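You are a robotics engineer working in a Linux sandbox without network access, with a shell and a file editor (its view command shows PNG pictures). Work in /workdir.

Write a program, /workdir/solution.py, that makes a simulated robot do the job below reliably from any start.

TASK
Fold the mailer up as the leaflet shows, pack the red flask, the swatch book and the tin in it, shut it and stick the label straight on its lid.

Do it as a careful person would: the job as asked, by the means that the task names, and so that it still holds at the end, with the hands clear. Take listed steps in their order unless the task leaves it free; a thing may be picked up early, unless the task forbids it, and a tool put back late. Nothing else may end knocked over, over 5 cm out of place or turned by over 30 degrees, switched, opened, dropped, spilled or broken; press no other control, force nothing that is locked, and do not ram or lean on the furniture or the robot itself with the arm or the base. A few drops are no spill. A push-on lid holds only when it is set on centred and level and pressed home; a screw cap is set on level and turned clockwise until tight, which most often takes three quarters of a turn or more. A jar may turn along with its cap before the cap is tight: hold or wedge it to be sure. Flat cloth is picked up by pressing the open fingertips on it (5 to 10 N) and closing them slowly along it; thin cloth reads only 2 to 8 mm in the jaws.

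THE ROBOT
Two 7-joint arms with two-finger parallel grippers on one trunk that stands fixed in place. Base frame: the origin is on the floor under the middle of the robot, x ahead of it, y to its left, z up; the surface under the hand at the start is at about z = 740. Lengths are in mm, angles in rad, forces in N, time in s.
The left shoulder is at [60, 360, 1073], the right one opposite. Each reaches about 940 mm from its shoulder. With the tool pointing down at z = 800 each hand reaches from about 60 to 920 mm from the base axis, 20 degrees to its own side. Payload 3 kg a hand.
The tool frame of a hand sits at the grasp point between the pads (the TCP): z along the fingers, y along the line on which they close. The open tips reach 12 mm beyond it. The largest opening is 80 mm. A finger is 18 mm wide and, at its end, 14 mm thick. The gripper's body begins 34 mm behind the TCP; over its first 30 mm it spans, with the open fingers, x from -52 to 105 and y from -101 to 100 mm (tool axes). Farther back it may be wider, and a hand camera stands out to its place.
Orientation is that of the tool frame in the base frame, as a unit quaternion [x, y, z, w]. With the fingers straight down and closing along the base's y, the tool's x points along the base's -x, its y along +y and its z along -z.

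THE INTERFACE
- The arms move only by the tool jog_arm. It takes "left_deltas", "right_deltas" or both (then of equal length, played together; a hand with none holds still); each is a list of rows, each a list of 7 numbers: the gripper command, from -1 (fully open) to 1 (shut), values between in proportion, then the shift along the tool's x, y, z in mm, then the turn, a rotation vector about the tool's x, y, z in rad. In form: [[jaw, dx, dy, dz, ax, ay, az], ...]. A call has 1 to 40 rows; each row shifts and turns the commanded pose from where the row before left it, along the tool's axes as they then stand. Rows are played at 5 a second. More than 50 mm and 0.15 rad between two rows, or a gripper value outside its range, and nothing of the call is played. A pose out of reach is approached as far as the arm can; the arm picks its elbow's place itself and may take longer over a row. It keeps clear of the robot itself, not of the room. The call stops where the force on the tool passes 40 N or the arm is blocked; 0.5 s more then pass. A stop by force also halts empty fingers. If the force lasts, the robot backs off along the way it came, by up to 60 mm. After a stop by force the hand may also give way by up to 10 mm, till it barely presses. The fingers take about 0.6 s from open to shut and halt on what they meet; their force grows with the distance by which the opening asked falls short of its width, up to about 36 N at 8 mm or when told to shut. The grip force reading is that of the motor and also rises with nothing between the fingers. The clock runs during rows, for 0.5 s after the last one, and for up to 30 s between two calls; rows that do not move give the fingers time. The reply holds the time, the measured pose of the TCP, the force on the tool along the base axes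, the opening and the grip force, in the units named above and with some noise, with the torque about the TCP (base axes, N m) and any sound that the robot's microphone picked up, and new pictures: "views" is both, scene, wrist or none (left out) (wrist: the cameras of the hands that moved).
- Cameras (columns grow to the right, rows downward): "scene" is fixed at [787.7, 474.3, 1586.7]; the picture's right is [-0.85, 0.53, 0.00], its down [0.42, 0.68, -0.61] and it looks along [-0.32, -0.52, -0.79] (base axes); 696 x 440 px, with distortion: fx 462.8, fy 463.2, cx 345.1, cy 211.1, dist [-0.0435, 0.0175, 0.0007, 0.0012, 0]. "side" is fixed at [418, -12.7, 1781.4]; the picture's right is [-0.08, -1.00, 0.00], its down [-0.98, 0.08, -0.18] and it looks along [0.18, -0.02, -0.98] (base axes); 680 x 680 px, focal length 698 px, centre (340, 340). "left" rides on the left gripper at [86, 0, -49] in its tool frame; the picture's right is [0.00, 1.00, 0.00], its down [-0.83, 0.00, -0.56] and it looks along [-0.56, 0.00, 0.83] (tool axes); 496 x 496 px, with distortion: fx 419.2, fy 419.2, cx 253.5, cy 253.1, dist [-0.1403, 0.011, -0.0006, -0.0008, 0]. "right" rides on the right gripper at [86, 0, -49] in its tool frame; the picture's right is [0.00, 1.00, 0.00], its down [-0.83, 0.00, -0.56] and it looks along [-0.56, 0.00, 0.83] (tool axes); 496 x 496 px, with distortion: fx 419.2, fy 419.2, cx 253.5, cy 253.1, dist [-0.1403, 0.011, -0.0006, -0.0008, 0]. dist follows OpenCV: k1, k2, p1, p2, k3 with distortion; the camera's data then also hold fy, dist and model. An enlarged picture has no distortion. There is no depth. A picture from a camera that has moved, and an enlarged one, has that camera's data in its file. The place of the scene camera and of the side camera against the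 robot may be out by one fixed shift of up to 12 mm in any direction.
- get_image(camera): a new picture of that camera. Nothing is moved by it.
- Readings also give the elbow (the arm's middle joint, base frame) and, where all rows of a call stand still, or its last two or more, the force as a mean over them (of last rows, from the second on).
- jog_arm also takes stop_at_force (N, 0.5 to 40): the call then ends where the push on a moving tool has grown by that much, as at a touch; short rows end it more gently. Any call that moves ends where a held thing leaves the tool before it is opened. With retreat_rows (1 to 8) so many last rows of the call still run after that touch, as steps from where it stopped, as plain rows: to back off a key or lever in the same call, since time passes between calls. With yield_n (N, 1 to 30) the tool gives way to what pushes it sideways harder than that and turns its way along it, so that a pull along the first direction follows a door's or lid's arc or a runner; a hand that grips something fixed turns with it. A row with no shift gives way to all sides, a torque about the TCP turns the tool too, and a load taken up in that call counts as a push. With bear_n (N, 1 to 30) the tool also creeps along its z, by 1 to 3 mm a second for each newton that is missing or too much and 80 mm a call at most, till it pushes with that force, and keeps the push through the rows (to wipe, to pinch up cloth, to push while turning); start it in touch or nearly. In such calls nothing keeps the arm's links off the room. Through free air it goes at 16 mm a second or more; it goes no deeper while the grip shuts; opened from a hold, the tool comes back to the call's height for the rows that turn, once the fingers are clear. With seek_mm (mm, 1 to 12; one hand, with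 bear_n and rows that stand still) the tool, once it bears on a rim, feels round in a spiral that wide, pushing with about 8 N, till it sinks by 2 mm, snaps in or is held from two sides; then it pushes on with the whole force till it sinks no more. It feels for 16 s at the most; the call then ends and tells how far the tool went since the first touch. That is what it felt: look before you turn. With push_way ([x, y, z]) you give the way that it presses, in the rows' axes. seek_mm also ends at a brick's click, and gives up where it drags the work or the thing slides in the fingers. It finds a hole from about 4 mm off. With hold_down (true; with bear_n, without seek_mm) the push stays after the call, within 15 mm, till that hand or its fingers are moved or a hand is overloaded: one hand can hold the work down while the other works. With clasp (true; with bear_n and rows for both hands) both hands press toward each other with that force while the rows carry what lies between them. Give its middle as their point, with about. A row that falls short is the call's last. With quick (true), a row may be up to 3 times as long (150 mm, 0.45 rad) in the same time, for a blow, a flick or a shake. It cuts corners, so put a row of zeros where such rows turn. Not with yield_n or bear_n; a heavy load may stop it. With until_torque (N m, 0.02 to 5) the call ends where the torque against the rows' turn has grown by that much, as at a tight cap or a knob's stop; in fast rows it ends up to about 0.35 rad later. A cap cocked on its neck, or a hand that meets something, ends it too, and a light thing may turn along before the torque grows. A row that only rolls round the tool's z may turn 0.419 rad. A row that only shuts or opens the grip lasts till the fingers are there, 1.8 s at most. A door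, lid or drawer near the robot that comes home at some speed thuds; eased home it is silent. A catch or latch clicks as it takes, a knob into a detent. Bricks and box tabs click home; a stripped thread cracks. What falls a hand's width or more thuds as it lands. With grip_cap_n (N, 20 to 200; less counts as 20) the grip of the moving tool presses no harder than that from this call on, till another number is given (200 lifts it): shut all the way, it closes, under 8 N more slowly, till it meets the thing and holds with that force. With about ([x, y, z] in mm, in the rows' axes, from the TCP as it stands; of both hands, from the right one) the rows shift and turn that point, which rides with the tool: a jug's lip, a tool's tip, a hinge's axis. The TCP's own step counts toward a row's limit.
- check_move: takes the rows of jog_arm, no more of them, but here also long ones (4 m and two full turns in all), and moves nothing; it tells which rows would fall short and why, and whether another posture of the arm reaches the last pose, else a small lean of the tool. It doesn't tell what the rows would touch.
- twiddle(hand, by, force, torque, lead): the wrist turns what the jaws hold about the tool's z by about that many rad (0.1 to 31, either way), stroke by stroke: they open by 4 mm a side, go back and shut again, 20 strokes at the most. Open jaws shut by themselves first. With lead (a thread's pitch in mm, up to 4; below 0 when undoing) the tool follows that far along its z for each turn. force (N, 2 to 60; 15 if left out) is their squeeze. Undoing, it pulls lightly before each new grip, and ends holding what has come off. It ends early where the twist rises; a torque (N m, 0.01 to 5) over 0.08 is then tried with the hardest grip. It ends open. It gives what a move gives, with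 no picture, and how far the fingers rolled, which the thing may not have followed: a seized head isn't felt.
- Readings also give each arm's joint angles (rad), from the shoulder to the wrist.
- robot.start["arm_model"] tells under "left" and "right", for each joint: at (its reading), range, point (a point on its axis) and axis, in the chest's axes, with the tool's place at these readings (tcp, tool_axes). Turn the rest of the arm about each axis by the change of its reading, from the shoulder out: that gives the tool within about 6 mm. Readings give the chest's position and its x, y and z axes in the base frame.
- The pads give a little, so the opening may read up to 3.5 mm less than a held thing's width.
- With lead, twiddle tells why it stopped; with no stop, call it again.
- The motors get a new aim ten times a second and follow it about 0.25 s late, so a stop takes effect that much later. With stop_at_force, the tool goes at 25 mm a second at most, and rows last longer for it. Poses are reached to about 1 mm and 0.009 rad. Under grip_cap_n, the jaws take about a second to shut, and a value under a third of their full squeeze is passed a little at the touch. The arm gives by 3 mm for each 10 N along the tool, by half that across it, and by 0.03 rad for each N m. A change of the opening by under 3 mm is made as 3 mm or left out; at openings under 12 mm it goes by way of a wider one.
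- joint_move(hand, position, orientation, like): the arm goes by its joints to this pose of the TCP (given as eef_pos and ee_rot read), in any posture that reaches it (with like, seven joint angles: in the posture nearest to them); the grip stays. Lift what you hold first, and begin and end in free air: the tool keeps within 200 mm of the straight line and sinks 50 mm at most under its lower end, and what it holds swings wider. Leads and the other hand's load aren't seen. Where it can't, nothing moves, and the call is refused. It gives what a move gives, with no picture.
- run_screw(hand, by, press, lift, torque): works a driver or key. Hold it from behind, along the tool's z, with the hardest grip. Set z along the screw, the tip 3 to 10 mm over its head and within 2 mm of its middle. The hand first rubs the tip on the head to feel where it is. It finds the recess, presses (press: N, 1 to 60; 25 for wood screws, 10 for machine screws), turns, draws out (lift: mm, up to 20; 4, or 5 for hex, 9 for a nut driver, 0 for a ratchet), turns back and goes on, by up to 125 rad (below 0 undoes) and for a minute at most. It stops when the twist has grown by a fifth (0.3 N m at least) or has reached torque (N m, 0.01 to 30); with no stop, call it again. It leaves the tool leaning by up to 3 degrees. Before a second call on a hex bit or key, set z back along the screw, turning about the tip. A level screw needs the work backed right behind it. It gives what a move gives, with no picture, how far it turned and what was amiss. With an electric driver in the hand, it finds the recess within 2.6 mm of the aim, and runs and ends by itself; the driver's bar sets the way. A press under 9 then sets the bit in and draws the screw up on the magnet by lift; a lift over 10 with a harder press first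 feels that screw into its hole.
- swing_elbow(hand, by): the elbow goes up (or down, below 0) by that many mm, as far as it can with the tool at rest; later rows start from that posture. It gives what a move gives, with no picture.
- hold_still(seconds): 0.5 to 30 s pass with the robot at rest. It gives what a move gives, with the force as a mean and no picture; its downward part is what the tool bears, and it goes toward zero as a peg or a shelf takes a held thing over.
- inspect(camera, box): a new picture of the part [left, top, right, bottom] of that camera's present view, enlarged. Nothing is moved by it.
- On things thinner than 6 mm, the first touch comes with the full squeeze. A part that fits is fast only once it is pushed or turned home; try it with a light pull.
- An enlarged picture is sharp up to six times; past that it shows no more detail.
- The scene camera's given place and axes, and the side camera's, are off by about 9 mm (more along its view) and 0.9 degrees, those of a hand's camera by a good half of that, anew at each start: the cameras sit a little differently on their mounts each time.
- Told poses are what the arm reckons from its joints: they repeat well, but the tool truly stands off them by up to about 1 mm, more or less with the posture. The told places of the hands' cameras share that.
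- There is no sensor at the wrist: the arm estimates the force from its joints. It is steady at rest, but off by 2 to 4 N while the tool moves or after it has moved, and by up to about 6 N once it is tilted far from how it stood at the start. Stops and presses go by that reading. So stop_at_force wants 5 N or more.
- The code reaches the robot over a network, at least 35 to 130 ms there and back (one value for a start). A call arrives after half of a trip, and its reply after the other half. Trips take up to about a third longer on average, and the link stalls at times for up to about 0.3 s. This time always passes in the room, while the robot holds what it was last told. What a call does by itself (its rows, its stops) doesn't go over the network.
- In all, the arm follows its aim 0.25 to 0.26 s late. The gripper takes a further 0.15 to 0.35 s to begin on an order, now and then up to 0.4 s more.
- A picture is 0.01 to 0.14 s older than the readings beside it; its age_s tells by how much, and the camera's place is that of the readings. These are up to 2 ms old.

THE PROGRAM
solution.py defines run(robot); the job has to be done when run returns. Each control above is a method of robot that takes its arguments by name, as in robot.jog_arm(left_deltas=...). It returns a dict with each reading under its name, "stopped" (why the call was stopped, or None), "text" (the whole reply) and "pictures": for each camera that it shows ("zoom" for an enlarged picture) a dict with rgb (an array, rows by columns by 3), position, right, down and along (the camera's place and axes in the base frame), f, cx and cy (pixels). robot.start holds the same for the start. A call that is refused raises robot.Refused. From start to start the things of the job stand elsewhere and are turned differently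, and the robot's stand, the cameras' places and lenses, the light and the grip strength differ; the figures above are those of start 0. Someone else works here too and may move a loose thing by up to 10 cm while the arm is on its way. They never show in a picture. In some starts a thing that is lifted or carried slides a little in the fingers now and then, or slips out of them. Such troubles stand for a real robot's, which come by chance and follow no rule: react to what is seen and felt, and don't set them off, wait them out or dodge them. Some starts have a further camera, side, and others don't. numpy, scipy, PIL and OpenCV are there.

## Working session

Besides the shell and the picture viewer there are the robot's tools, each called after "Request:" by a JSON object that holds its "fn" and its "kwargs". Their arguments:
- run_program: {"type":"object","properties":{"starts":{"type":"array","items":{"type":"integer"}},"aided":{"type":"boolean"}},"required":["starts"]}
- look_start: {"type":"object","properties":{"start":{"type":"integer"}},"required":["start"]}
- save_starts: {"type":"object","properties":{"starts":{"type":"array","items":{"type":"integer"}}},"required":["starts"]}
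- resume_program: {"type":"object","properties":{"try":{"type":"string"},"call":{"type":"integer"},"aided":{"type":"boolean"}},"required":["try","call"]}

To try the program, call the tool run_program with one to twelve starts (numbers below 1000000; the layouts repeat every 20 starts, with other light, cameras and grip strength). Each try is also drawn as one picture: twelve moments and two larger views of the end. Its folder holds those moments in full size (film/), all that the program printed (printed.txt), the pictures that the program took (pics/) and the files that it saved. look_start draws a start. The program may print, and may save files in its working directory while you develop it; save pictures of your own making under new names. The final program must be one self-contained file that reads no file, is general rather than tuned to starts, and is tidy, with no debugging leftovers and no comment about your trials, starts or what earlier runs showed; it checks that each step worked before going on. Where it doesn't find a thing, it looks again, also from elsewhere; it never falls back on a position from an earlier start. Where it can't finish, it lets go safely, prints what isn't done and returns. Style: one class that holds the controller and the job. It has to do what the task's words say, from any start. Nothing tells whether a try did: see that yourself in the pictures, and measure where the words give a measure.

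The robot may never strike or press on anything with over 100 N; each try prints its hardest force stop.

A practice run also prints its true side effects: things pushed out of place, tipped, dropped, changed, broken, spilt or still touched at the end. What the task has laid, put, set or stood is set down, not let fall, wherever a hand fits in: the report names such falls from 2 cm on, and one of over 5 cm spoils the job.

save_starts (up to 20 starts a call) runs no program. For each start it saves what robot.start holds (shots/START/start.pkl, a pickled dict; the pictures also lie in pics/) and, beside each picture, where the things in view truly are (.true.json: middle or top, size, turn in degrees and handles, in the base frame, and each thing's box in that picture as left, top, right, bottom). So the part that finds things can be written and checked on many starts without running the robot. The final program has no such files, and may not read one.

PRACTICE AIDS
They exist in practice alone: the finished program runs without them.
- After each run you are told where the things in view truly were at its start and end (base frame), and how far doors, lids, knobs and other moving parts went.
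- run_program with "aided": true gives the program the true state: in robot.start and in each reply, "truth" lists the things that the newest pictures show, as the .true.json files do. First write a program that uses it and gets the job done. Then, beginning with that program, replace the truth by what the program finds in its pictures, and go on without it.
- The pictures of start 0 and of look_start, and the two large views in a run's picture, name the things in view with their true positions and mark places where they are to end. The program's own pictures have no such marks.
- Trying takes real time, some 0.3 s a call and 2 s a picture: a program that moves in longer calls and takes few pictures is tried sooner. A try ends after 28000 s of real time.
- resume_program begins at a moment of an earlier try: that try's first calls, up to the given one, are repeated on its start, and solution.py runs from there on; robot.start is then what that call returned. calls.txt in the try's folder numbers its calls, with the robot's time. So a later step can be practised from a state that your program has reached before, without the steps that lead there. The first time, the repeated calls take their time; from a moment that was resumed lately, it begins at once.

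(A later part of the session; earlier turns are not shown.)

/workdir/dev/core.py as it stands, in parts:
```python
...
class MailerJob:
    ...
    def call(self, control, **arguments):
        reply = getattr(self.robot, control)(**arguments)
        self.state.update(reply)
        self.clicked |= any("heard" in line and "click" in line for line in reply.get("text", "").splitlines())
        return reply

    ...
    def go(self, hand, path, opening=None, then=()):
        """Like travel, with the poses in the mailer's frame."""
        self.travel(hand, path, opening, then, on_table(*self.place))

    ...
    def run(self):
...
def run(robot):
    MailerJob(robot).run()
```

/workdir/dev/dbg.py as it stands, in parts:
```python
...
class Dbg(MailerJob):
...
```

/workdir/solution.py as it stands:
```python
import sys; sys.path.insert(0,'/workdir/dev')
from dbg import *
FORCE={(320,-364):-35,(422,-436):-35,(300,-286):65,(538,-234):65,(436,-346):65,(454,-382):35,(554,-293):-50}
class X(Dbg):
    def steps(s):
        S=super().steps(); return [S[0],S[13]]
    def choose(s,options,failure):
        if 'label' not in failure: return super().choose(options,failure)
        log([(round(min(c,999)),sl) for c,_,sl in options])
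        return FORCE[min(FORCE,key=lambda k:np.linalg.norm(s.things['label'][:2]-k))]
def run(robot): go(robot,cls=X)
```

Request:
{"fn": "run_program", "kwargs": {"starts": [6,8,12,16,1,3,17], "aided": true}}

```text
start 6: the program ran to its end; ended at 67 s after 33 calls; force stops 0; side effects: proof label is still touched; picture: runs/106_start6/film.png
truly, at the start (base frame, mm): mailer middle [372.0, -3.0, 741.0], turned -82.0 degrees; red flask middle [372.0, 249.0, 749.0], turned 68.0 degrees; mailer inside top [376.0, -3.0, 743.0], turned -82.0 degrees; swatch book middle [538.0, 309.0, 748.0], turned 114.0 degrees; tin middle [430.0, 347.0, 749.0], turned 151.0 degrees; label middle [320.0, -363.0, 815.0], turned -101.0 degrees; mailer right back ear middle [469.0, -106.0, 741.0], turned to 0.0 degrees (shut 90.0, open 0.0); mailer right lid wing middle [552.0, -81.0, 741.0], turned to 0.0 degrees (shut 90.0, open 0.0); mailer back wall middle [455.0, 8.0, 741.0], turned to -0.0 degrees (shut 90.0, open 0.0); mailer right outer wall middle [388.0, -123.0, 741.0], turned to -0.0 degrees (shut 90.0, open 0.0); mailer lid middle [537.0, 20.0, 741.0], turned to -0.0 degrees (shut 90.0, open 0.0); mailer right wall top middle [393.0, -154.0, 741.0], turned to 0.0 degrees (shut 90.0, open 0.0); mailer right inner wall middle [397.0, -184.0, 741.0], turned to 0.0 degrees (shut 90.0, open 0.0); mailer tuck flap middle [615.0, 30.0, 741.0], turned to -0.0 degrees (shut 90.0, open 0.0); mailer right front ear middle [306.0, -128.0, 741.0], turned to -0.0 degrees (shut 90.0, open 0.0); mailer left lid wing middle [524.0, 121.0, 741.0], turned to 0.0 degrees (shut 90.0, open 0.0)
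truly, at the end (base frame, mm): mailer middle [372.0, -3.0, 741.0], turned -82.0 degrees; red flask middle [372.0, 249.0, 749.0], turned 68.0 degrees; mailer inside top [376.0, -3.0, 743.0], turned -82.0 degrees; swatch book middle [538.0, 309.0, 748.0], turned 114.0 degrees; tin middle [430.0, 347.0, 749.0], turned 151.0 degrees; label middle [283.0, -318.0, 937.0], turned -101.0 degrees; label feeder middle [364.0, -372.0, 777.0], turned -101.0 degrees; mailer right front ear middle [306.0, -128.0, 741.0], turned to -0.0 degrees (shut 90.0, open 0.0); mailer right inner wall middle [397.0, -184.0, 741.0], turned to 0.0 degrees (shut 90.0, open 0.0); mailer right wall top middle [393.0, -154.0, 741.0], turned to 0.0 degrees (shut 90.0, open 0.0); mailer right outer wall middle [388.0, -123.0, 741.0], turned to -0.0 degrees (shut 90.0, open 0.0); white plug middle [514.0, -670.0, 747.0], turned -90.0 degrees; white lead middle [385.0, -695.0, 743.0]; white plug middle [514.0, -720.0, 747.0], turned -90.0 degrees; mailer right back ear middle [469.0, -106.0, 741.0], turned to 0.0 degrees (shut 90.0, open 0.0); mailer front wall middle [289.0, -15.0, 741.0], turned to 0.0 degrees (shut 90.0, open 0.0)
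truly, parts that move: mailer right back ear turns from 90 (shut) to 0 (open) degrees: 0 at the start, 0 to 0 on the way, 0 at the end; mailer right lid wing turns from 90 (shut) to 0 (open) degrees: 0 at the start, 0 to 0 on the way, 0 at the end; mailer back wall turns from 90 (shut) to 0 (open) degrees: -0 at the start, -0 to -0 on the way, -0 at the end; mailer right outer wall turns from 90 (shut) to 0 (open) degrees: -0 at the start, -0 to -0 on the way, -0 at the end; mailer lid turns from 90 (shut) to 0 (open) degrees: -0 at the start, -0 to -0 on the way, -0 at the end; mailer right wall top turns from 90 (shut) to 0 (open) degrees: 0 at the start, 0 to 0 on the way, 0 at the end; mailer right inner wall turns from 90 (shut) to 0 (open) degrees: 0 at the start, 0 to 0 on the way, 0 at the end; mailer tuck flap turns from 90 (shut) to 0 (open) degrees: -0 at the start, -0 to -0 on the way, -0 at the end
The mailer is folded, packed, shut and labelled.

start 8: the program ran to its end; ended at 61 s after 30 calls; force stops 0; side effects: proof label is still touched; picture: runs/106_start8/film.png
truly, at the start (base frame, mm): mailer middle [395.0, -37.0, 742.0], turned -104.0 degrees; red flask middle [326.0, 192.0, 749.0], turned -82.0 degrees; mailer inside top [399.0, -38.0, 743.0], turned -104.0 degrees; swatch book middle [539.0, 206.0, 748.0], turned -167.0 degrees; tin middle [553.0, 74.0, 749.0], turned -110.0 degrees; label middle [421.0, -436.0, 815.0], turned -97.0 degrees; mailer right lid wing middle [533.0, -176.0, 742.0], turned to 0.0 degrees (shut 90.0, open 0.0); mailer right back ear middle [448.0, -168.0, 742.0], turned to -0.0 degrees (shut 90.0, open 0.0); mailer left inner wall middle [438.0, 140.0, 742.0], turned to 0.0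 degrees (shut 90.0, open 0.0); mailer left wall top middle [431.0, 111.0, 742.0], turned to -0.0 degrees (shut 90.0, open 0.0); mailer lid middle [556.0, -76.0, 742.0], turned to 0.0 degrees (shut 90.0, open 0.0); mailer right wall top middle [358.0, -184.0, 742.0], turned to -0.0 degrees (shut 90.0, open 0.0); mailer tuck flap middle [633.0, -95.0, 741.0], turned to -0.0 degrees (shut 90.0, open 0.0); mailer right inner wall middle [351.0, -213.0, 742.0], turned to 0.0 degrees (shut 90.0, open 0.0); mailer right outer wall middle [366.0, -154.0, 742.0], turned to 0.0 degrees (shut 90.0, open 0.0); mailer left outer wall middle [424.0, 81.0, 742.0], turned to 0.0 degrees (shut 90.0, open 0.0)
truly, at the end (base frame, mm): mailer middle [395.0, -37.0, 742.0], turned -104.0 degrees; red flask middle [326.0, 192.0, 749.0], turned -82.0 degrees; mailer inside top [399.0, -38.0, 743.0], turned -104.0 degrees; swatch book middle [539.0, 206.0, 748.0], turned -167.0 degrees; tin middle [553.0, 74.0, 749.0], turned -110.0 degrees; label middle [381.0, -392.0, 937.0], turned -97.0 degrees; label feeder middle [466.0, -441.0, 777.0], turned -97.0 degrees; mailer right inner wall middle [351.0, -213.0, 742.0], turned to 0.0 degrees (shut 90.0, open 0.0); mailer right wall top middle [358.0, -184.0, 742.0], turned to -0.0 degrees (shut 90.0, open 0.0); mailer right outer wall middle [366.0, -154.0, 742.0], turned to 0.0 degrees (shut 90.0, open 0.0); mailer right back ear middle [448.0, -168.0, 742.0], turned to -0.0 degrees (shut 90.0, open 0.0); mailer right front ear middle [287.0, -128.0, 742.0], turned to -0.0 degrees (shut 90.0, open 0.0); mailer right lid wing middle [533.0, -176.0, 742.0], turned to 0.0 degrees (shut 90.0, open 0.0); mailer back wall middle [477.0, -57.0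, 742.0], turned to -0.1 degrees (shut 90.0, open 0.0); mailer lid middle [556.0, -76.0, 742.0], turned to 0.0 degrees (shut 90.0, open 0.0); mailer front wall middle [313.0, -17.0, 742.0], turned to -0.0 degrees (shut 90.0, open 0.0)
truly, parts that move: mailer right lid wing turns from 90 (shut) to 0 (open) degrees: 0 at the start, 0 to 0 on the way, 0 at the end; mailer right back ear turns from 90 (shut) to 0 (open) degrees: -0 at the start, -0 to -0 on the way, -0 at the end; mailer left inner wall turns from 90 (shut) to 0 (open) degrees: 0 at the start, 0 to 0 on the way, 0 at the end; mailer left wall top turns from 90 (shut) to 0 (open) degrees: -0 at the start, -0 to -0 on the way, -0 at the end; mailer lid turns from 90 (shut) to 0 (open) degrees: 0 at the start, 0 to 0 on the way, 0 at the end; mailer right wall top turns from 90 (shut) to 0 (open) degrees: -0 at the start, -0 to -0 on the way, -0 at the end; mailer tuck flap turns from 90 (shut) to 0 (open) degrees: -0 at the start, -0 to -0 on the way, -0 at the end; mailer right inner wall turns from 90 (shut) to 0 (open) degrees: 0 at the start, 0 to 0 on the way, 0 at the end
The mailer is folded, packed, shut and labelled.

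start 12: the program ran to its end; ended at 61 s after 28 calls; force stops 0; side effects: proof label is still touched; picture: runs/106_start12/film.png
truly, at the start (base frame, mm): mailer middle [435.0, 68.0, 742.0], turned 55.0 degrees; red flask middle [389.0, 490.0, 749.0], turned -97.0 degrees; mailer inside top [432.0, 71.0, 743.0], turned 55.0 degrees; swatch book middle [501.0, 354.0, 748.0], turned -103.0 degrees; tin middle [329.0, 327.0, 749.0], turned -108.0 degrees; label middle [301.0, -288.0, 815.0], turned -55.0 degrees; mailer right lid wing middle [357.0, 249.0, 742.0], turned to 0.0 degrees (shut 90.0, open 0.0); mailer right back ear middle [434.0, 210.0, 742.0], turned to -0.0 degrees (shut 90.0, open 0.0); mailer front wall middle [503.0, 20.0, 742.0], turned to -0.0 degrees (shut 90.0, open 0.0); mailer tuck flap middle [235.0, 210.0, 741.0], turned to -0.0 degrees (shut 90.0, open 0.0); mailer right inner wall middle [540.0, 217.0, 742.0], turned to 0.0 degrees (shut 90.0, open 0.0); mailer left front ear middle [436.0, -73.0, 742.0], turned to -0.0 degrees (shut 90.0, open 0.0); mailer lid middle [299.0, 165.0, 742.0], turned to 0.0 degrees (shut 90.0, open 0.0); mailer right wall top middle [523.0, 192.0, 742.0], turned to -0.0 degrees (shut 90.0, open 0.0); mailer right front ear middle [569.0, 114.0, 742.0], turned to -0.0 degrees (shut 90.0, open 0.0); mailer left outer wall middle [365.0, -30.0, 742.0], turned to 0.0 degrees (shut 90.0, open 0.0)
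truly, at the end (base frame, mm): mailer middle [435.0, 68.0, 742.0], turned 55.0 degrees; red flask middle [389.0, 490.0, 749.0], turned -97.0 degrees; mailer inside top [432.0, 71.0, 743.0], turned 55.0 degrees; swatch book middle [501.0, 354.0, 748.0], turned -103.0 degrees; tin middle [329.0, 327.0, 749.0], turned -108.0 degrees; label middle [349.0, -387.0, 912.0], turned -56.0 degrees; label feeder middle [338.0, -262.0, 777.0], turned -55.0 degrees; white lead middle [335.0, -645.0, 743.0]; white plug middle [464.0, -620.0, 747.0], turned -90.0 degrees; white plug middle [464.0, -670.0, 747.0], turned -90.0 degrees; short divider middle [470.0, 750.0, 768.0], turned -90.0 degrees; short divider middle [500.0, 750.0, 768.0], turned -90.0 degrees; short divider middle [440.0, 750.0, 768.0], turned -90.0 degrees; long divider middle [530.0, 750.0, 768.0], turned -90.0 degrees; long divider middle [560.0, 750.0, 768.0], turned -90.0 degrees; mailer left inner wall middle [330.0, -80.0, 742.0], turned to 0.0 degrees (shut 90.0, open 0.0)
truly, parts that move: mailer right lid wing turns from 90 (shut) to 0 (open) degrees: 0 at the start, 0 to 0 on the way, 0 at the end; mailer right back ear turns from 90 (shut) to 0 (open) degrees: -0 at the start, -0 to -0 on the way, -0 at the end; mailer front wall turns from 90 (shut) to 0 (open) degrees: -0 at the start, -0 to -0 on the way, -0 at the end; mailer tuck flap turns from 90 (shut) to 0 (open) degrees: -0 at the start, -0 to -0 on the way, -0 at the end; mailer right inner wall turns from 90 (shut) to 0 (open) degrees: 0 at the start, 0 to 0 on the way, 0 at the end; mailer left front ear turns from 90 (shut) to 0 (open) degrees: -0 at the start, -0 to -0 on the way, -0 at the end; mailer lid turns from 90 (shut)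 to 0 (open) degrees: 0 at the start, 0 to 0 on the way, 0 at the end; mailer right wall top turns from 90 (shut) to 0 (open) degrees: -0 at the start, -0 to -0 on the way, -0 at the end
The mailer is folded, packed, shut and labelled.

start 16: the program ran to its end; ended at 61 s after 28 calls; force stops 0; side effects: proof label is still touched; picture: runs/106_start16/film.png
truly, at the start (base frame, mm): mailer middle [364.0, -5.0, 741.0], turned -105.0 degrees; red flask middle [509.0, 312.0, 749.0], turned -167.0 degrees; mailer inside top [368.0, -6.0, 743.0], turned -105.0 degrees; swatch book middle [512.0, 443.0, 748.0], turned 175.0 degrees; tin middle [400.0, 291.0, 749.0], turned 143.0 degrees; label middle [537.0, -234.0, 815.0], turned -121.0 degrees; mailer tuck flap middle [601.0, -69.0, 741.0], turned to -0.0 degrees (shut 90.0, open 0.0); mailer lid middle [525.0, -49.0, 741.0], turned to -0.0 degrees (shut 90.0, open 0.0); mailer left lid wing middle [553.0, 50.0, 741.0], turned to 0.0 degrees (shut 90.0, open 0.0); mailer leaflet middle [805.0, 114.0, 873.0], turned -85.0 degrees; mailer right lid wing middle [499.0, -147.0, 741.0], turned to 0.0 degrees (shut 90.0, open 0.0); mailer back wall middle [446.0, -27.0, 741.0], turned to -0.0 degrees (shut 90.0, open 0.0); mailer left inner wall middle [412.0, 171.0, 741.0], turned to 0.0 degrees (shut 90.0, open 0.0); label feeder middle [575.0, -257.0, 777.0], turned -121.0 degrees; mailer left back ear middle [474.0, 84.0, 741.0], turned to 0.0 degrees (shut 90.0, open 0.0); mailer left wall top middle [404.0, 142.0, 741.0], turned to 0.0 degrees (shut 90.0, open 0.0)
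truly, at the end (base frame, mm): mailer middle [364.0, -5.0, 741.0], turned -105.0 degrees; red flask middle [509.0, 312.0, 749.0], turned -167.0 degrees; mailer inside top [368.0, -6.0, 743.0], turned -105.0 degrees; swatch book middle [512.0, 443.0, 748.0], turned 175.0 degrees; tin middle [400.0, 291.0, 749.0], turned 143.0 degrees; label middle [466.0, -318.0, 913.0], turned -122.0 degrees; label feeder middle [575.0, -257.0, 777.0], turned -121.0 degrees; mailer right lid wing middle [499.0, -147.0, 741.0], turned to 0.0 degrees (shut 90.0, open 0.0); mailer right back ear middle [414.0, -137.0, 741.0], turned to 0.0 degrees (shut 90.0, open 0.0); mailer right inner wall middle [317.0, -181.0, 741.0], turned to 0.0 degrees (shut 90.0, open 0.0); mailer right wall top middle [325.0, -151.0, 741.0], turned to 0.0 degrees (shut 90.0, open 0.0); mailer right outer wall middle [333.0, -122.0, 741.0], turned to -0.0 degrees (shut 90.0, open 0.0); mailer lid middle [525.0, -49.0, 741.0], turned to -0.0 degrees (shut 90.0, open 0.0); mailer back wall middle [446.0, -27.0, 741.0], turned to -0.0 degrees (shut 90.0, open 0.0); mailer tuck flap middle [601.0, -69.0, 741.0], turned to -0.0 degrees (shut 90.0, open 0.0); mailer right front ear middle [255.0, -94.0, 741.0], turned to -0.0 degrees (shut 90.0, open 0.0)
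truly, parts that move: mailer tuck flap turns from 90 (shut) to 0 (open) degrees: -0 at the start, -0 to -0 on the way, -0 at the end; mailer lid turns from 90 (shut) to 0 (open) degrees: -0 at the start, -0 to -0 on the way, -0 at the end; mailer left lid wing turns from 90 (shut) to 0 (open) degrees: 0 at the start, 0 to 0 on the way, 0 at the end; mailer right lid wing turns from 90 (shut) to 0 (open) degrees: 0 at the start, 0 to 0 on the way, 0 at the end; mailer back wall turns from 90 (shut) to 0 (open) degrees: -0 at the start, -0 to -0 on the way, -0 at the end; mailer left inner wall turns from 90 (shut) to 0 (open) degrees: 0 at the start, 0 to 0 on the way, 0 at the end; mailer left back ear turns from 90 (shut) to 0 (open) degrees: 0 at the start, 0 to 0 on the way, 0 at the end; mailer left wall top turns from 90 (shut) to 0 (open) degrees: 0 at the start, 0 to 0 on the way, 0 at the end
The mailer is folded, packed, shut and labelled.

start 1: the program ran to its end; ended at 60 s after 28 calls; force stops 0; side effects: proof label is still touched; picture: runs/106_start1/film.png
truly, at the start (base frame, mm): mailer middle [401.0, -75.0, 742.0], turned -49.0 degrees; red flask middle [381.0, 247.0, 749.0], turned -84.0 degrees; mailer inside top [404.0, -73.0, 743.0], turned -49.0 degrees; swatch book middle [419.0, 427.0, 748.0], turned -93.0 degrees; tin middle [575.0, 234.0, 749.0], turned 34.0 degrees; label middle [436.0, -345.0, 815.0], turned -89.0 degrees; mailer right back ear middle [539.0, -107.0, 742.0], turned to -0.0 degrees (shut 90.0, open 0.0); mailer right lid wing middle [595.0, -41.0, 741.0], turned to 0.0 degrees (shut 90.0, open 0.0); mailer right inner wall middle [522.0, -212.0, 742.0], turned to 0.0 degrees (shut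 90.0, open 0.0); mailer right wall top middle [502.0, -189.0, 742.0], turned to -0.0 degrees (shut 90.0, open 0.0); mailer leaflet middle [797.0, 32.0, 873.0], turned -94.0 degrees; mailer right outer wall middle [481.0, -166.0, 742.0], turned to 0.0 degrees (shut 90.0, open 0.0); mailer left lid wing middle [460.0, 112.0, 741.0], turned to 0.0 degrees (shut 90.0, open 0.0); mailer tuck flap middle [586.0, 87.0, 741.0], turned to 0.0 degrees (shut 90.0, open 0.0); mailer back wall middle [465.0, -20.0, 742.0], turned to -0.1 degrees (shut 90.0, open 0.0); mailer lid middle [527.0, 35.0, 741.0], turned to 0.0 degrees (shut 90.0, open 0.0)
truly, at the end (base frame, mm): mailer middle [401.0, -75.0, 742.0], turned -49.0 degrees; red flask middle [381.0, 247.0, 749.0], turned -84.0 degrees; mailer inside top [404.0, -73.0, 743.0], turned -49.0 degrees; swatch book middle [419.0, 427.0, 748.0], turned -93.0 degrees; tin middle [575.0, 234.0, 749.0], turned 34.0 degrees; label middle [418.0, -455.0, 912.0], turned -90.0 degrees; label feeder middle [481.0, -345.0, 777.0], turned -89.0 degrees; mailer right front ear middle [415.0, -216.0, 742.0], turned to -0.0 degrees (shut 90.0, open 0.0); mailer right inner wall middle [522.0, -212.0, 742.0], turned to 0.0 degrees (shut 90.0, open 0.0); mailer right wall top middle [502.0, -189.0, 742.0], turned to -0.0 degrees (shut 90.0, open 0.0); mailer right outer wall middle [481.0, -166.0, 742.0], turned to 0.0 degrees (shut 90.0, open 0.0); mailer front wall middle [338.0, -130.0, 742.0], turned to -0.0 degrees (shut 90.0, open 0.0); mailer right back ear middle [539.0, -107.0, 742.0], turned to -0.0 degrees (shut 90.0, open 0.0)
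truly, parts that move: mailer right back ear turns from 90 (shut) to 0 (open) degrees: -0 at the start, -0 to -0 on the way, -0 at the end; mailer right lid wing turns from 90 (shut) to 0 (open) degrees: 0 at the start, 0 to 0 on the way, 0 at the end; mailer right inner wall turns from 90 (shut) to 0 (open) degrees: 0 at the start, 0 to 0 on the way, 0 at the end; mailer right wall top turns from 90 (shut) to 0 (open) degrees: -0 at the start, -0 to -0 on the way, -0 at the end; mailer right outer wall turns from 90 (shut) to 0 (open) degrees: 0 at the start, 0 to 0 on the way, 0 at the end; mailer left lid wing turns from 90 (shut) to 0 (open) degrees: 0 at the start, 0 to 0 on the way, 0 at the end; mailer tuck flap turns from 90 (shut) to 0 (open) degrees: 0 at the start, 0 to 0 on the way, 0 at the end; mailer back wall turns from 90 (shut) to 0 (open) degrees: -0.1 at the start, -0.1 to -0.1 on the way, -0.1 at the end
The mailer is folded, packed, shut and labelled.

start 3: the program ran to its end; ended at 60 s after 30 calls; force stops 0; side effects: proof label is still touched; picture: runs/106_start3/film.png
truly, at the start (base frame, mm): mailer middle [446.0, -42.0, 742.0], turned -106.0 degrees; red flask middle [393.0, 159.0, 749.0], turned 132.0 degrees; mailer inside top [450.0, -43.0, 743.0], turned -106.0 degrees; swatch book middle [437.0, 349.0, 748.0], turned 164.0 degrees; tin middle [550.0, 257.0, 749.0], turned -60.0 degrees; label middle [455.0, -382.0, 815.0], turned -53.0 degrees; mailer right lid wing middle [579.0, -186.0, 742.0], turned to 0.0 degrees (shut 90.0, open 0.0); mailer leaflet middle [829.0, -165.0, 873.0], turned -97.0 degrees; mailer tuck flap middle [682.0, -109.0, 741.0], turned to -0.0 degrees (shut 90.0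, open 0.0); mailer lid middle [606.0, -87.0, 742.0], turned to 0.0 degrees (shut 90.0, open 0.0); mailer right back ear middle [494.0, -175.0, 742.0], turned to -0.0 degrees (shut 90.0, open 0.0); label feeder middle [491.0, -355.0, 777.0], turned -53.0 degrees; mailer back wall middle [527.0, -65.0, 742.0], turned to -0.1 degrees (shut 90.0, open 0.0); mailer left inner wall middle [496.0, 133.0, 742.0], turned to 0.0 degrees (shut 90.0, open 0.0); mailer right outer wall middle [413.0, -158.0, 742.0], turned to 0.0 degrees (shut 90.0, open 0.0); mailer right wall top middle [404.0, -188.0, 742.0], turned to -0.0 degrees (shut 90.0, open 0.0)
truly, at the end (base frame, mm): mailer middle [446.0, -42.0, 742.0], turned -106.0 degrees; red flask middle [393.0, 159.0, 749.0], turned 132.0 degrees; mailer inside top [450.0, -43.0, 743.0], turned -106.0 degrees; swatch book middle [437.0, 349.0, 748.0], turned 164.0 degrees; tin middle [550.0, 257.0, 749.0], turned -60.0 degrees; label middle [443.0, -440.0, 936.0], turned -53.0 degrees; label feeder middle [491.0, -355.0, 777.0], turned -53.0 degrees; case cover middle [413.0, 650.0, 788.0], turned -90.0 degrees; short divider middle [540.0, 650.0, 768.0], turned -90.0 degrees; short divider middle [570.0, 650.0, 768.0], turned -90.0 degrees; short divider middle [600.0, 650.0, 768.0], turned -90.0 degrees; mailer right inner wall middle [396.0, -217.0, 742.0], turned to 0.0 degrees (shut 90.0, open 0.0); long divider middle [630.0, 650.0, 768.0], turned -90.0 degrees; mailer right wall top middle [404.0, -188.0, 742.0], turned to -0.0 degrees (shut 90.0, open 0.0); long divider middle [660.0, 650.0, 768.0], turned -90.0 degrees; white lead middle [435.0, -745.0, 743.0]
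truly, parts that move: mailer right lid wing turns from 90 (shut) to 0 (open) degrees: 0 at the start, 0 to 0 on the way, 0 at the end; mailer tuck flap turns from 90 (shut) to 0 (open) degrees: -0 at the start, -0 to -0 on the way, -0 at the end; mailer lid turns from 90 (shut) to 0 (open) degrees: 0 at the start, 0 to 0 on the way, 0 at the end; mailer right back ear turns from 90 (shut) to 0 (open) degrees: -0 at the start, -0 to -0 on the way, -0 at the end; mailer back wall turns from 90 (shut) to 0 (open) degrees: -0.1 at the start, -0.1 to -0.1 on the way, -0.1 at the end; mailer left inner wall turns from 90 (shut) to 0 (open) degrees: 0 at the start, 0 to 0 on the way, 0 at the end; mailer right outer wall turns from 90 (shut) to 0 (open) degrees: 0 at the start, 0 to 0 on the way, 0 at the end; mailer right wall top turns from 90 (shut) to 0 (open) degrees: -0 at the start, -0 to -0 on the way, -0 at the end
The mailer is folded, packed, shut and labelled.

start 17: the program ran to its end; ended at 61 s after 28 calls; force stops 0; side effects: proof label is still touched; picture: runs/106_start17/film.png
truly, at the start (base frame, mm): mailer middle [417.0, -7.0, 741.0], turned -108.0 degrees; red flask middle [538.0, 257.0, 749.0], turned -94.0 degrees; mailer inside top [421.0, -8.0, 743.0], turned -108.0 degrees; swatch book middle [334.0, 380.0, 748.0], turned -27.0 degrees; tin middle [549.0, 364.0, 749.0], turned -99.0 degrees; label middle [553.0, -294.0, 815.0], turned -108.0 degrees; mailer right lid wing middle [544.0, -156.0, 741.0], turned to 0.0 degrees (shut 90.0, open 0.0); mailer right back ear middle [460.0, -142.0, 741.0], turned to 0.0 degrees (shut 90.0, open 0.0); mailer lid middle [575.0, -59.0, 741.0], turned to -0.0 degrees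 (shut 90.0, open 0.0); mailer back wall middle [497.0, -33.0, 741.0], turned to -0.0 degrees (shut 90.0, open 0.0); label feeder middle [596.0, -308.0, 777.0], turned -108.0 degrees; mailer right outer wall middle [379.0, -122.0, 741.0], turned to -0.0 degrees (shut 90.0, open 0.0); mailer right wall top middle [369.0, -151.0, 741.0], turned to 0.0 degrees (shut 90.0, open 0.0); mailer tuck flap middle [650.0, -84.0, 741.0], turned to -0.0 degrees (shut 90.0, open 0.0); mailer left inner wall middle [475.0, 166.0, 741.0], turned to 0.0 degrees (shut 90.0, open 0.0); mailer right inner wall middle [360.0, -180.0, 741.0], turned to 0.0 degrees (shut 90.0, open 0.0)
truly, at the end (base frame, mm): mailer middle [417.0, -7.0, 741.0], turned -108.0 degrees; red flask middle [538.0, 257.0, 749.0], turned -94.0 degrees; mailer inside top [421.0, -8.0, 743.0], turned -108.0 degrees; swatch book middle [334.0, 380.0, 748.0], turned -27.0 degrees; tin middle [549.0, 364.0, 749.0], turned -99.0 degrees; label middle [544.0, -211.0, 926.0], turned -109.0 degrees; mailer right lid wing middle [544.0, -156.0, 741.0], turned to 0.0 degrees (shut 90.0, open 0.0); label feeder middle [596.0, -308.0, 777.0], turned -109.0 degrees; mailer right back ear middle [460.0, -142.0, 741.0], turned to 0.0 degrees (shut 90.0, open 0.0); mailer lid middle [575.0, -59.0, 741.0], turned to -0.0 degrees (shut 90.0, open 0.0); mailer right wall top middle [369.0, -151.0, 741.0], turned to 0.0 degrees (shut 90.0, open 0.0); mailer right inner wall middle [360.0, -180.0, 741.0], turned to 0.0 degrees (shut 90.0, open 0.0); mailer right outer wall middle [379.0, -122.0, 741.0], turned to -0.0 degrees (shut 90.0, open 0.0); mailer back wall middle [497.0, -33.0, 741.0], turned to -0.0 degrees (shut 90.0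, open 0.0); mailer tuck flap middle [650.0, -84.0, 741.0], turned to -0.0 degrees (shut 90.0, open 0.0); white plug middle [514.0, -620.0, 747.0], turned -90.0 degrees
truly, parts that move: mailer right lid wing turns from 90 (shut) to 0 (open) degrees: 0 at the start, 0 to 0 on the way, 0 at the end; mailer right back ear turns from 90 (shut) to 0 (open) degrees: 0 at the start, 0 to 0 on the way, 0 at the end; mailer lid turns from 90 (shut) to 0 (open) degrees: -0 at the start, -0 to -0 on the way, -0 at the end; mailer back wall turns from 90 (shut) to 0 (open) degrees: -0 at the start, -0 to -0 on the way, -0 at the end; mailer right outer wall turns from 90 (shut) to 0 (open) degrees: -0 at the start, -0 to -0 on the way, -0 at the end; mailer right wall top turns from 90 (shut) to 0 (open) degrees: 0 at the start, 0 to 0 on the way, 0 at the end; mailer tuck flap turns from 90 (shut) to 0 (open) degrees: -0 at the start, -0 to -0 on the way, -0 at the end; mailer left inner wall turns from 90 (shut) to 0 (open) degrees: 0 at the start, 0 to 0 on the way, 0 at the end
The mailer is folded, packed, shut and labelled.
```

```bash
cd /workdir; cat > dev/bundle <<'E'
#!/bin/bash
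# solution.py = core + logging subclass, in one file
cd /workdir; N=$(wc -l < dev/core.py)
{ cat dev/core.py; sed -e "s#^import sys,os,time,pickle,traceback;.*#import sys,os,time,pickle,traceback#" -e '/^from core import/d' -e "s/x.filename.endswith('core.py')/x.filename==Dbg.call.__code__.co_filename and x.lineno<=$N/" dev/dbg.py; echo "def run(robot): go(robot)"; } > solution.py; python -c "import ast;ast.parse(open('solution.py').read())"
E
chmod +x dev/bundle; dev/bundle; tail -5 solution.py; grep -n "lineno<=" solution.py | cut -c1-200; cat dev/sum.py
```

```text
        b.n,d=pickle.load(open(state,'rb')); b.__dict__.update(d)
    try: b.run()
    except Exception: log(traceback.format_exc())
    b.rep('END'); log({n:(t['centre'],t['yaw'],t['tilt']) for n,t in b.known.items() if n in LOOKS})
def run(robot): go(robot)
1985:        f=[x for x in traceback.extract_stack() if x.filename==Dbg.call.__code__.co_filename and x.lineno<=1966 and x.name not in('call','move','move_both','work','grip','dwell','snap','travel','
import sys,glob,re
run=sys.argv[1]; pat=sys.argv[2] if len(sys.argv)>2 else r'TROUBLE|!!|strain|Error|out of reach|thud'
for d in sorted(glob.glob(f'/workdir/runs/{run}_start*'),key=lambda d:int(d.split('start')[-1])):
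    print('#',d.split('start')[-1]); step=''
    for l in open(d+'/log.txt'):
        if l.startswith('=='): step=l.split()[1]
        elif re.search(pat,l): print(' ',step,re.sub(r'\s+',' ',l.strip())[:int(sys.argv[3]) if len(sys.argv)>3 else 110])
```

Request:
{"fn": "run_program", "kwargs": {"starts": [21,23,24,25,26,28,29,31,32,33,34,36], "aided": true}}

```text
start 21: the program ran to its end; ended at 348 s after 180 calls; force stops 1, the hardest at 40 N; side effects: none; picture: runs/107_start21/film.png
truly, at the start (base frame, mm): mailer middle [401.0, -75.0, 742.0], turned -49.0 degrees; red flask middle [381.0, 247.0, 749.0], turned -84.0 degrees; mailer inside top [404.0, -73.0, 743.0], turned -49.0 degrees; swatch book middle [419.0, 427.0, 748.0], turned -93.0 degrees; tin middle [575.0, 234.0, 749.0], turned 34.0 degrees; label middle [436.0, -345.0, 815.0], turned -89.0 degrees; label feeder middle [481.0, -345.0, 777.0], turned -89.0 degrees; mailer right inner wall middle [522.0, -212.0, 742.0], turned to 0.0 degrees (shut 90.0, open 0.0); mailer right wall top middle [502.0, -189.0, 742.0], turned to -0.0 degrees (shut 90.0, open 0.0); mailer tuck flap middle [586.0, 87.0, 741.0], turned to 0.0 degrees (shut 90.0, open 0.0); mailer right back ear middle [539.0, -107.0, 742.0], turned to -0.0 degrees (shut 90.0, open 0.0); mailer left lid wing middle [460.0, 112.0, 741.0], turned to 0.0 degrees (shut 90.0, open 0.0); mailer right outer wall middle [481.0, -166.0, 742.0], turned to 0.0 degrees (shut 90.0, open 0.0); mailer right lid wing middle [595.0, -41.0, 741.0], turned to 0.0 degrees (shut 90.0, open 0.0); mailer right front ear middle [415.0, -216.0, 742.0], turned to -0.0 degrees (shut 90.0, open 0.0); mailer lid middle [527.0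, 35.0, 741.0], turned to 0.0 degrees (shut 90.0, open 0.0)
truly, at the end (base frame, mm): mailer middle [441.0, 92.0, 741.0], turned -37.0 degrees; red flask middle [465.0, 345.0, 749.0], turned 91.0 degrees; mailer inside top [443.0, 95.0, 743.0], turned -37.0 degrees; swatch book middle [419.0, 427.0, 748.0], turned -93.0 degrees; tin middle [582.0, 222.0, 749.0], turned 32.0 degrees; label middle [436.0, -345.0, 815.0], turned -89.0 degrees; label feeder middle [481.0, -345.0, 777.0], turned -89.0 degrees; mailer tuck flap middle [540.0, 223.0, 896.0], turned to 0.5 degrees (shut 90.0, open 0.0); mailer left lid wing middle [434.0, 251.0, 830.0], turned to 0.1 degrees (shut 90.0, open 0.0); short divider middle [490.0, 700.0, 768.0], turned -90.0 degrees; short divider middle [520.0, 700.0, 768.0], turned -90.0 degrees; white plug middle [514.0, -670.0, 747.0], turned -90.0 degrees; case cover middle [363.0, 700.0, 788.0], turned -90.0 degrees; short divider middle [550.0, 700.0, 768.0], turned -90.0 degrees; long divider middle [580.0, 700.0, 768.0], turned -90.0 degrees; long divider middle [610.0, 700.0, 768.0], turned -90.0 degrees
truly, parts that move: mailer right inner wall turns from 90 (shut) to 0 (open) degrees: 0 at the start, 0 to 0 on the way, -0 at the end; mailer right wall top turns from 90 (shut) to 0 (open) degrees: -0 at the start, -0 to -0 on the way, -0 at the end; mailer tuck flap turns from 90 (shut) to 0 (open) degrees: 0 at the start, 0 to 5.6 on the way, 0.5 at the end; mailer right back ear turns from 90 (shut) to 0 (open) degrees: -0 at the start, -0 to -0 on the way, 0 at the end; mailer left lid wing turns from 90 (shut) to 0 (open) degrees: 0 at the start, 0 to 0.1 on the way, 0.1 at the end; mailer right outer wall turns from 90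 (shut) to 0 (open) degrees: 0 at the start, 0 to 1.1 on the way, 0 at the end; mailer right lid wing turns from 90 (shut) to 0 (open) degrees: 0 at the start, 0 to 0 on the way, 0 at the end; mailer right front ear turns from 90 (shut) to 0 (open) degrees: -0 at the start, -1.9 to -0 on the way, -1.1 at the end
Not done: the back wall, the left ears, the right side, the left side, placing the box, the right wing, the left wing and the tuck, packing the red flask, packing the swatch book, packing the tin, shutting the lid, taking the label, laying the label, pressing the label

start 23: the program ran to its end; ended at 1047 s after 533 calls; force stops 0; side effects: none; picture: runs/107_start23/film.png
truly, at the start (base frame, mm): mailer middle [446.0, -42.0, 742.0], turned -106.0 degrees; red flask middle [393.0, 159.0, 749.0], turned 132.0 degrees; mailer inside top [450.0, -43.0, 743.0], turned -106.0 degrees; swatch book middle [437.0, 349.0, 748.0], turned 164.0 degrees; tin middle [550.0, 257.0, 749.0], turned -60.0 degrees; label middle [455.0, -382.0, 815.0], turned -53.0 degrees; mailer leaflet middle [829.0, -165.0, 873.0], turned -97.0 degrees; mailer tuck flap middle [682.0, -109.0, 741.0], turned to -0.0 degrees (shut 90.0, open 0.0); mailer lid middle [606.0, -87.0, 742.0], turned to 0.0 degrees (shut 90.0, open 0.0); mailer right lid wing middle [579.0, -186.0, 742.0], turned to 0.0 degrees (shut 90.0, open 0.0); mailer left inner wall middle [496.0, 133.0, 742.0], turned to 0.0 degrees (shut 90.0, open 0.0); mailer back wall middle [527.0, -65.0, 742.0], turned to -0.1 degrees (shut 90.0, open 0.0); mailer left lid wing middle [635.0, 10.0, 742.0], turned to 0.0 degrees (shut 90.0, open 0.0); short divider middle [600.0, 650.0, 768.0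], turned -90.0 degrees; short divider middle [570.0, 650.0, 768.0], turned -90.0 degrees; mailer right back ear middle [494.0, -175.0, 742.0], turned to -0.0 degrees (shut 90.0, open 0.0)
truly, at the end (base frame, mm): mailer middle [547.0, 35.0, 741.0], turned -101.0 degrees; red flask middle [559.0, 84.0, 752.0], turned 71.0 degrees; mailer inside top [550.0, 34.0, 743.0], turned -101.0 degrees; swatch book middle [537.0, -15.0, 751.0], turned 78.0 degrees; tin middle [534.0, 33.0, 752.0], turned -41.0 degrees; label middle [455.0, -382.0, 815.0], turned -53.0 degrees; case cover middle [413.0, 650.0, 788.0], turned -90.0 degrees; label feeder middle [491.0, -355.0, 777.0], turned -53.0 degrees; white plug middle [564.0, -720.0, 747.0], turned -90.0 degrees; white lead middle [435.0, -745.0, 743.0]; white plug middle [564.0, -770.0, 747.0], turned -90.0 degrees
truly, parts that move: mailer tuck flap turns from 90 (shut) to 0 (open) degrees: -0 at the start, -1.4 to 117.6 on the way, 91.1 at the end; mailer lid turns from 90 (shut) to 0 (open) degrees: 0 at the start, -30.7 to 88.4 on the way, 88.4 at the end; mailer right lid wing turns from 90 (shut) to 0 (open) degrees: 0 at the start, 0 to 159.2 on the way, 94.5 at the end; mailer left inner wall turns from 90 (shut) to 0 (open) degrees: 0 at the start, 0 to 98.7 on the way, 97.6 at the end; mailer back wall turns from 90 (shut) to 0 (open) degrees: -0.1 at the start, -0.1 to 143.2 on the way, 91.4 at the end; mailer left lid wing turns from 90 (shut) to 0 (open) degrees: 0 at the start, -0.5 to 161.7 on the way, 95.7 at the end; mailer right back ear turns from 90 (shut) to 0 (open) degrees: -0 at the start, -19.4 to 137.7 on the way, 89.5 at the end; mailer left back ear turns from 90 (shut) to 0 (open) degrees: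 -0 at the start, -19.4 to 138.6 on the way, 89.5 at the end
Not done: taking the label, laying the label, pressing the label

start 24: the program ran to its end; ended at 1178 s after 571 calls; force stops 0; side effects: none; picture: runs/107_start24/film.png
truly, at the start (base frame, mm): mailer middle [432.0, -154.0, 742.0], turned -79.0 degrees; red flask middle [437.0, 213.0, 749.0], turned -77.0 degrees; mailer inside top [436.0, -153.0, 743.0], turned -79.0 degrees; swatch book middle [513.0, 75.0, 748.0], turned 156.0 degrees; tin middle [394.0, 128.0, 749.0], turned 77.0 degrees; label middle [508.0, -448.0, 815.0], turned -61.0 degrees; mailer right back ear middle [535.0, -250.0, 742.0], turned to -0.0 degrees (shut 90.0, open 0.0); label feeder middle [548.0, -426.0, 777.0], turned -61.0 degrees; mailer right outer wall middle [455.0, -272.0, 742.0], turned to 0.0 degrees (shut 90.0, open 0.0); mailer right wall top middle [461.0, -303.0, 742.0], turned to -0.0 degrees (shut 90.0, open 0.0); mailer right inner wall middle [467.0, -332.0, 742.0], turned to 0.0 degrees (shut 90.0, open 0.0); mailer right lid wing middle [616.0, -221.0, 742.0], turned to 0.0 degrees (shut 90.0, open 0.0); mailer back wall middle [514.0, -137.0, 742.0], turned to -0.1 degrees (shut 90.0, open 0.0); mailer right front ear middle [373.0, -282.0, 742.0], turned to -0.0 degrees (shut 90.0, open 0.0); mailer lid middle [595.0, -121.0, 742.0], turned to 0.0 degrees (shut 90.0, open 0.0); mailer front wall middle [350.0, -170.0, 742.0], turned to -0.0 degrees (shut 90.0, open 0.0)
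truly, at the end (base frame, mm): mailer middle [533.0, 11.0, 741.0], turned -93.0 degrees; red flask middle [536.0, 62.0, 752.0], turned -93.0 degrees; mailer inside top [537.0, 11.0, 743.0], turned -93.0 degrees; swatch book middle [531.0, -38.0, 751.0], turned 87.0 degrees; tin middle [521.0, 9.0, 752.0], turned 11.0 degrees; label middle [485.0, -515.0, 997.0], turned 0.0 degrees; case cover middle [413.0, 600.0, 788.0], turned -90.0 degrees; label feeder middle [548.0, -426.0, 777.0], turned -61.0 degrees; short divider middle [540.0, 600.0, 768.0], turned -90.0 degrees; short divider middle [570.0, 600.0, 768.0], turned -90.0 degrees; short divider middle [600.0, 600.0, 768.0], turned -90.0 degrees; long divider middle [630.0, 600.0, 768.0], turned -90.0 degrees; long divider middle [660.0, 600.0, 768.0], turned -90.0 degrees
truly, parts that move: mailer right back ear turns from 90 (shut) to 0 (open) degrees: -0 at the start, -22.1 to 138.8 on the way, 89.5 at the end; mailer right outer wall turns from 90 (shut) to 0 (open) degrees: 0 at the start, 0 to 90.5 on the way, 89.5 at the end; mailer right wall top turns from 90 (shut) to 0 (open) degrees: -0 at the start, -0 to 94.8 on the way, 93.5 at the end; mailer right inner wall turns from 90 (shut) to 0 (open) degrees: 0 at the start, 0 to 121.2 on the way, 85.8 at the end; mailer right lid wing turns from 90 (shut) to 0 (open) degrees: 0 at the start, 0 to 160.1 on the way, 95.6 at the end; mailer back wall turns from 90 (shut) to 0 (open) degrees: -0.1 at the start, -0.1 to 144.2 on the way, 90.9 at the end; mailer right front ear turns from 90 (shut) to 0 (open) degrees: -0 at the start, -3 to 137.6 on the way, 89.5 at the end; mailer lid turns from 90 (shut) to 0 (open) degrees: 0 at the start, -33.6 to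 91.5 on the way, 91.5 at the end
Not done: pressing the label

start 25: the program ran to its end; ended at 1182 s after 576 calls; force stops 0; side effects: none; picture: runs/107_start25/film.png
truly, at the start (base frame, mm): mailer middle [343.0, -25.0, 742.0], turned -86.0 degrees; red flask middle [476.0, 262.0, 749.0], turned -54.0 degrees; mailer inside top [347.0, -25.0, 743.0], turned -86.0 degrees; swatch book middle [535.0, 368.0, 748.0], turned 62.0 degrees; tin middle [277.0, 300.0, 749.0], turned -40.0 degrees; label middle [510.0, -332.0, 815.0], turned -77.0 degrees; mailer leaflet middle [756.0, -2.0, 873.0], turned -96.0 degrees; mailer right lid wing middle [517.0, -115.0, 742.0], turned to 0.0 degrees (shut 90.0, open 0.0); mailer tuck flap middle [587.0, -7.0, 741.0], turned to -0.0 degrees (shut 90.0, open 0.0); label feeder middle [553.0, -321.0, 777.0], turned -77.0 degrees; mailer lid middle [509.0, -13.0, 742.0], turned to 0.0 degrees (shut 90.0, open 0.0); mailer right back ear middle [433.0, -134.0, 742.0], turned to -0.0 degrees (shut 90.0, open 0.0); mailer back wall middle [427.0, -19.0, 742.0], turned to -0.1 degrees (shut 90.0, open 0.0); mailer left lid wing middle [503.0, 89.0, 742.0], turned to 0.0 degrees (shut 90.0, open 0.0); long divider middle [530.0, 700.0, 768.0], turned -90.0 degrees; mailer right outer wall middle [351.0, -146.0, 742.0], turned to 0.0 degrees (shut 90.0, open 0.0)
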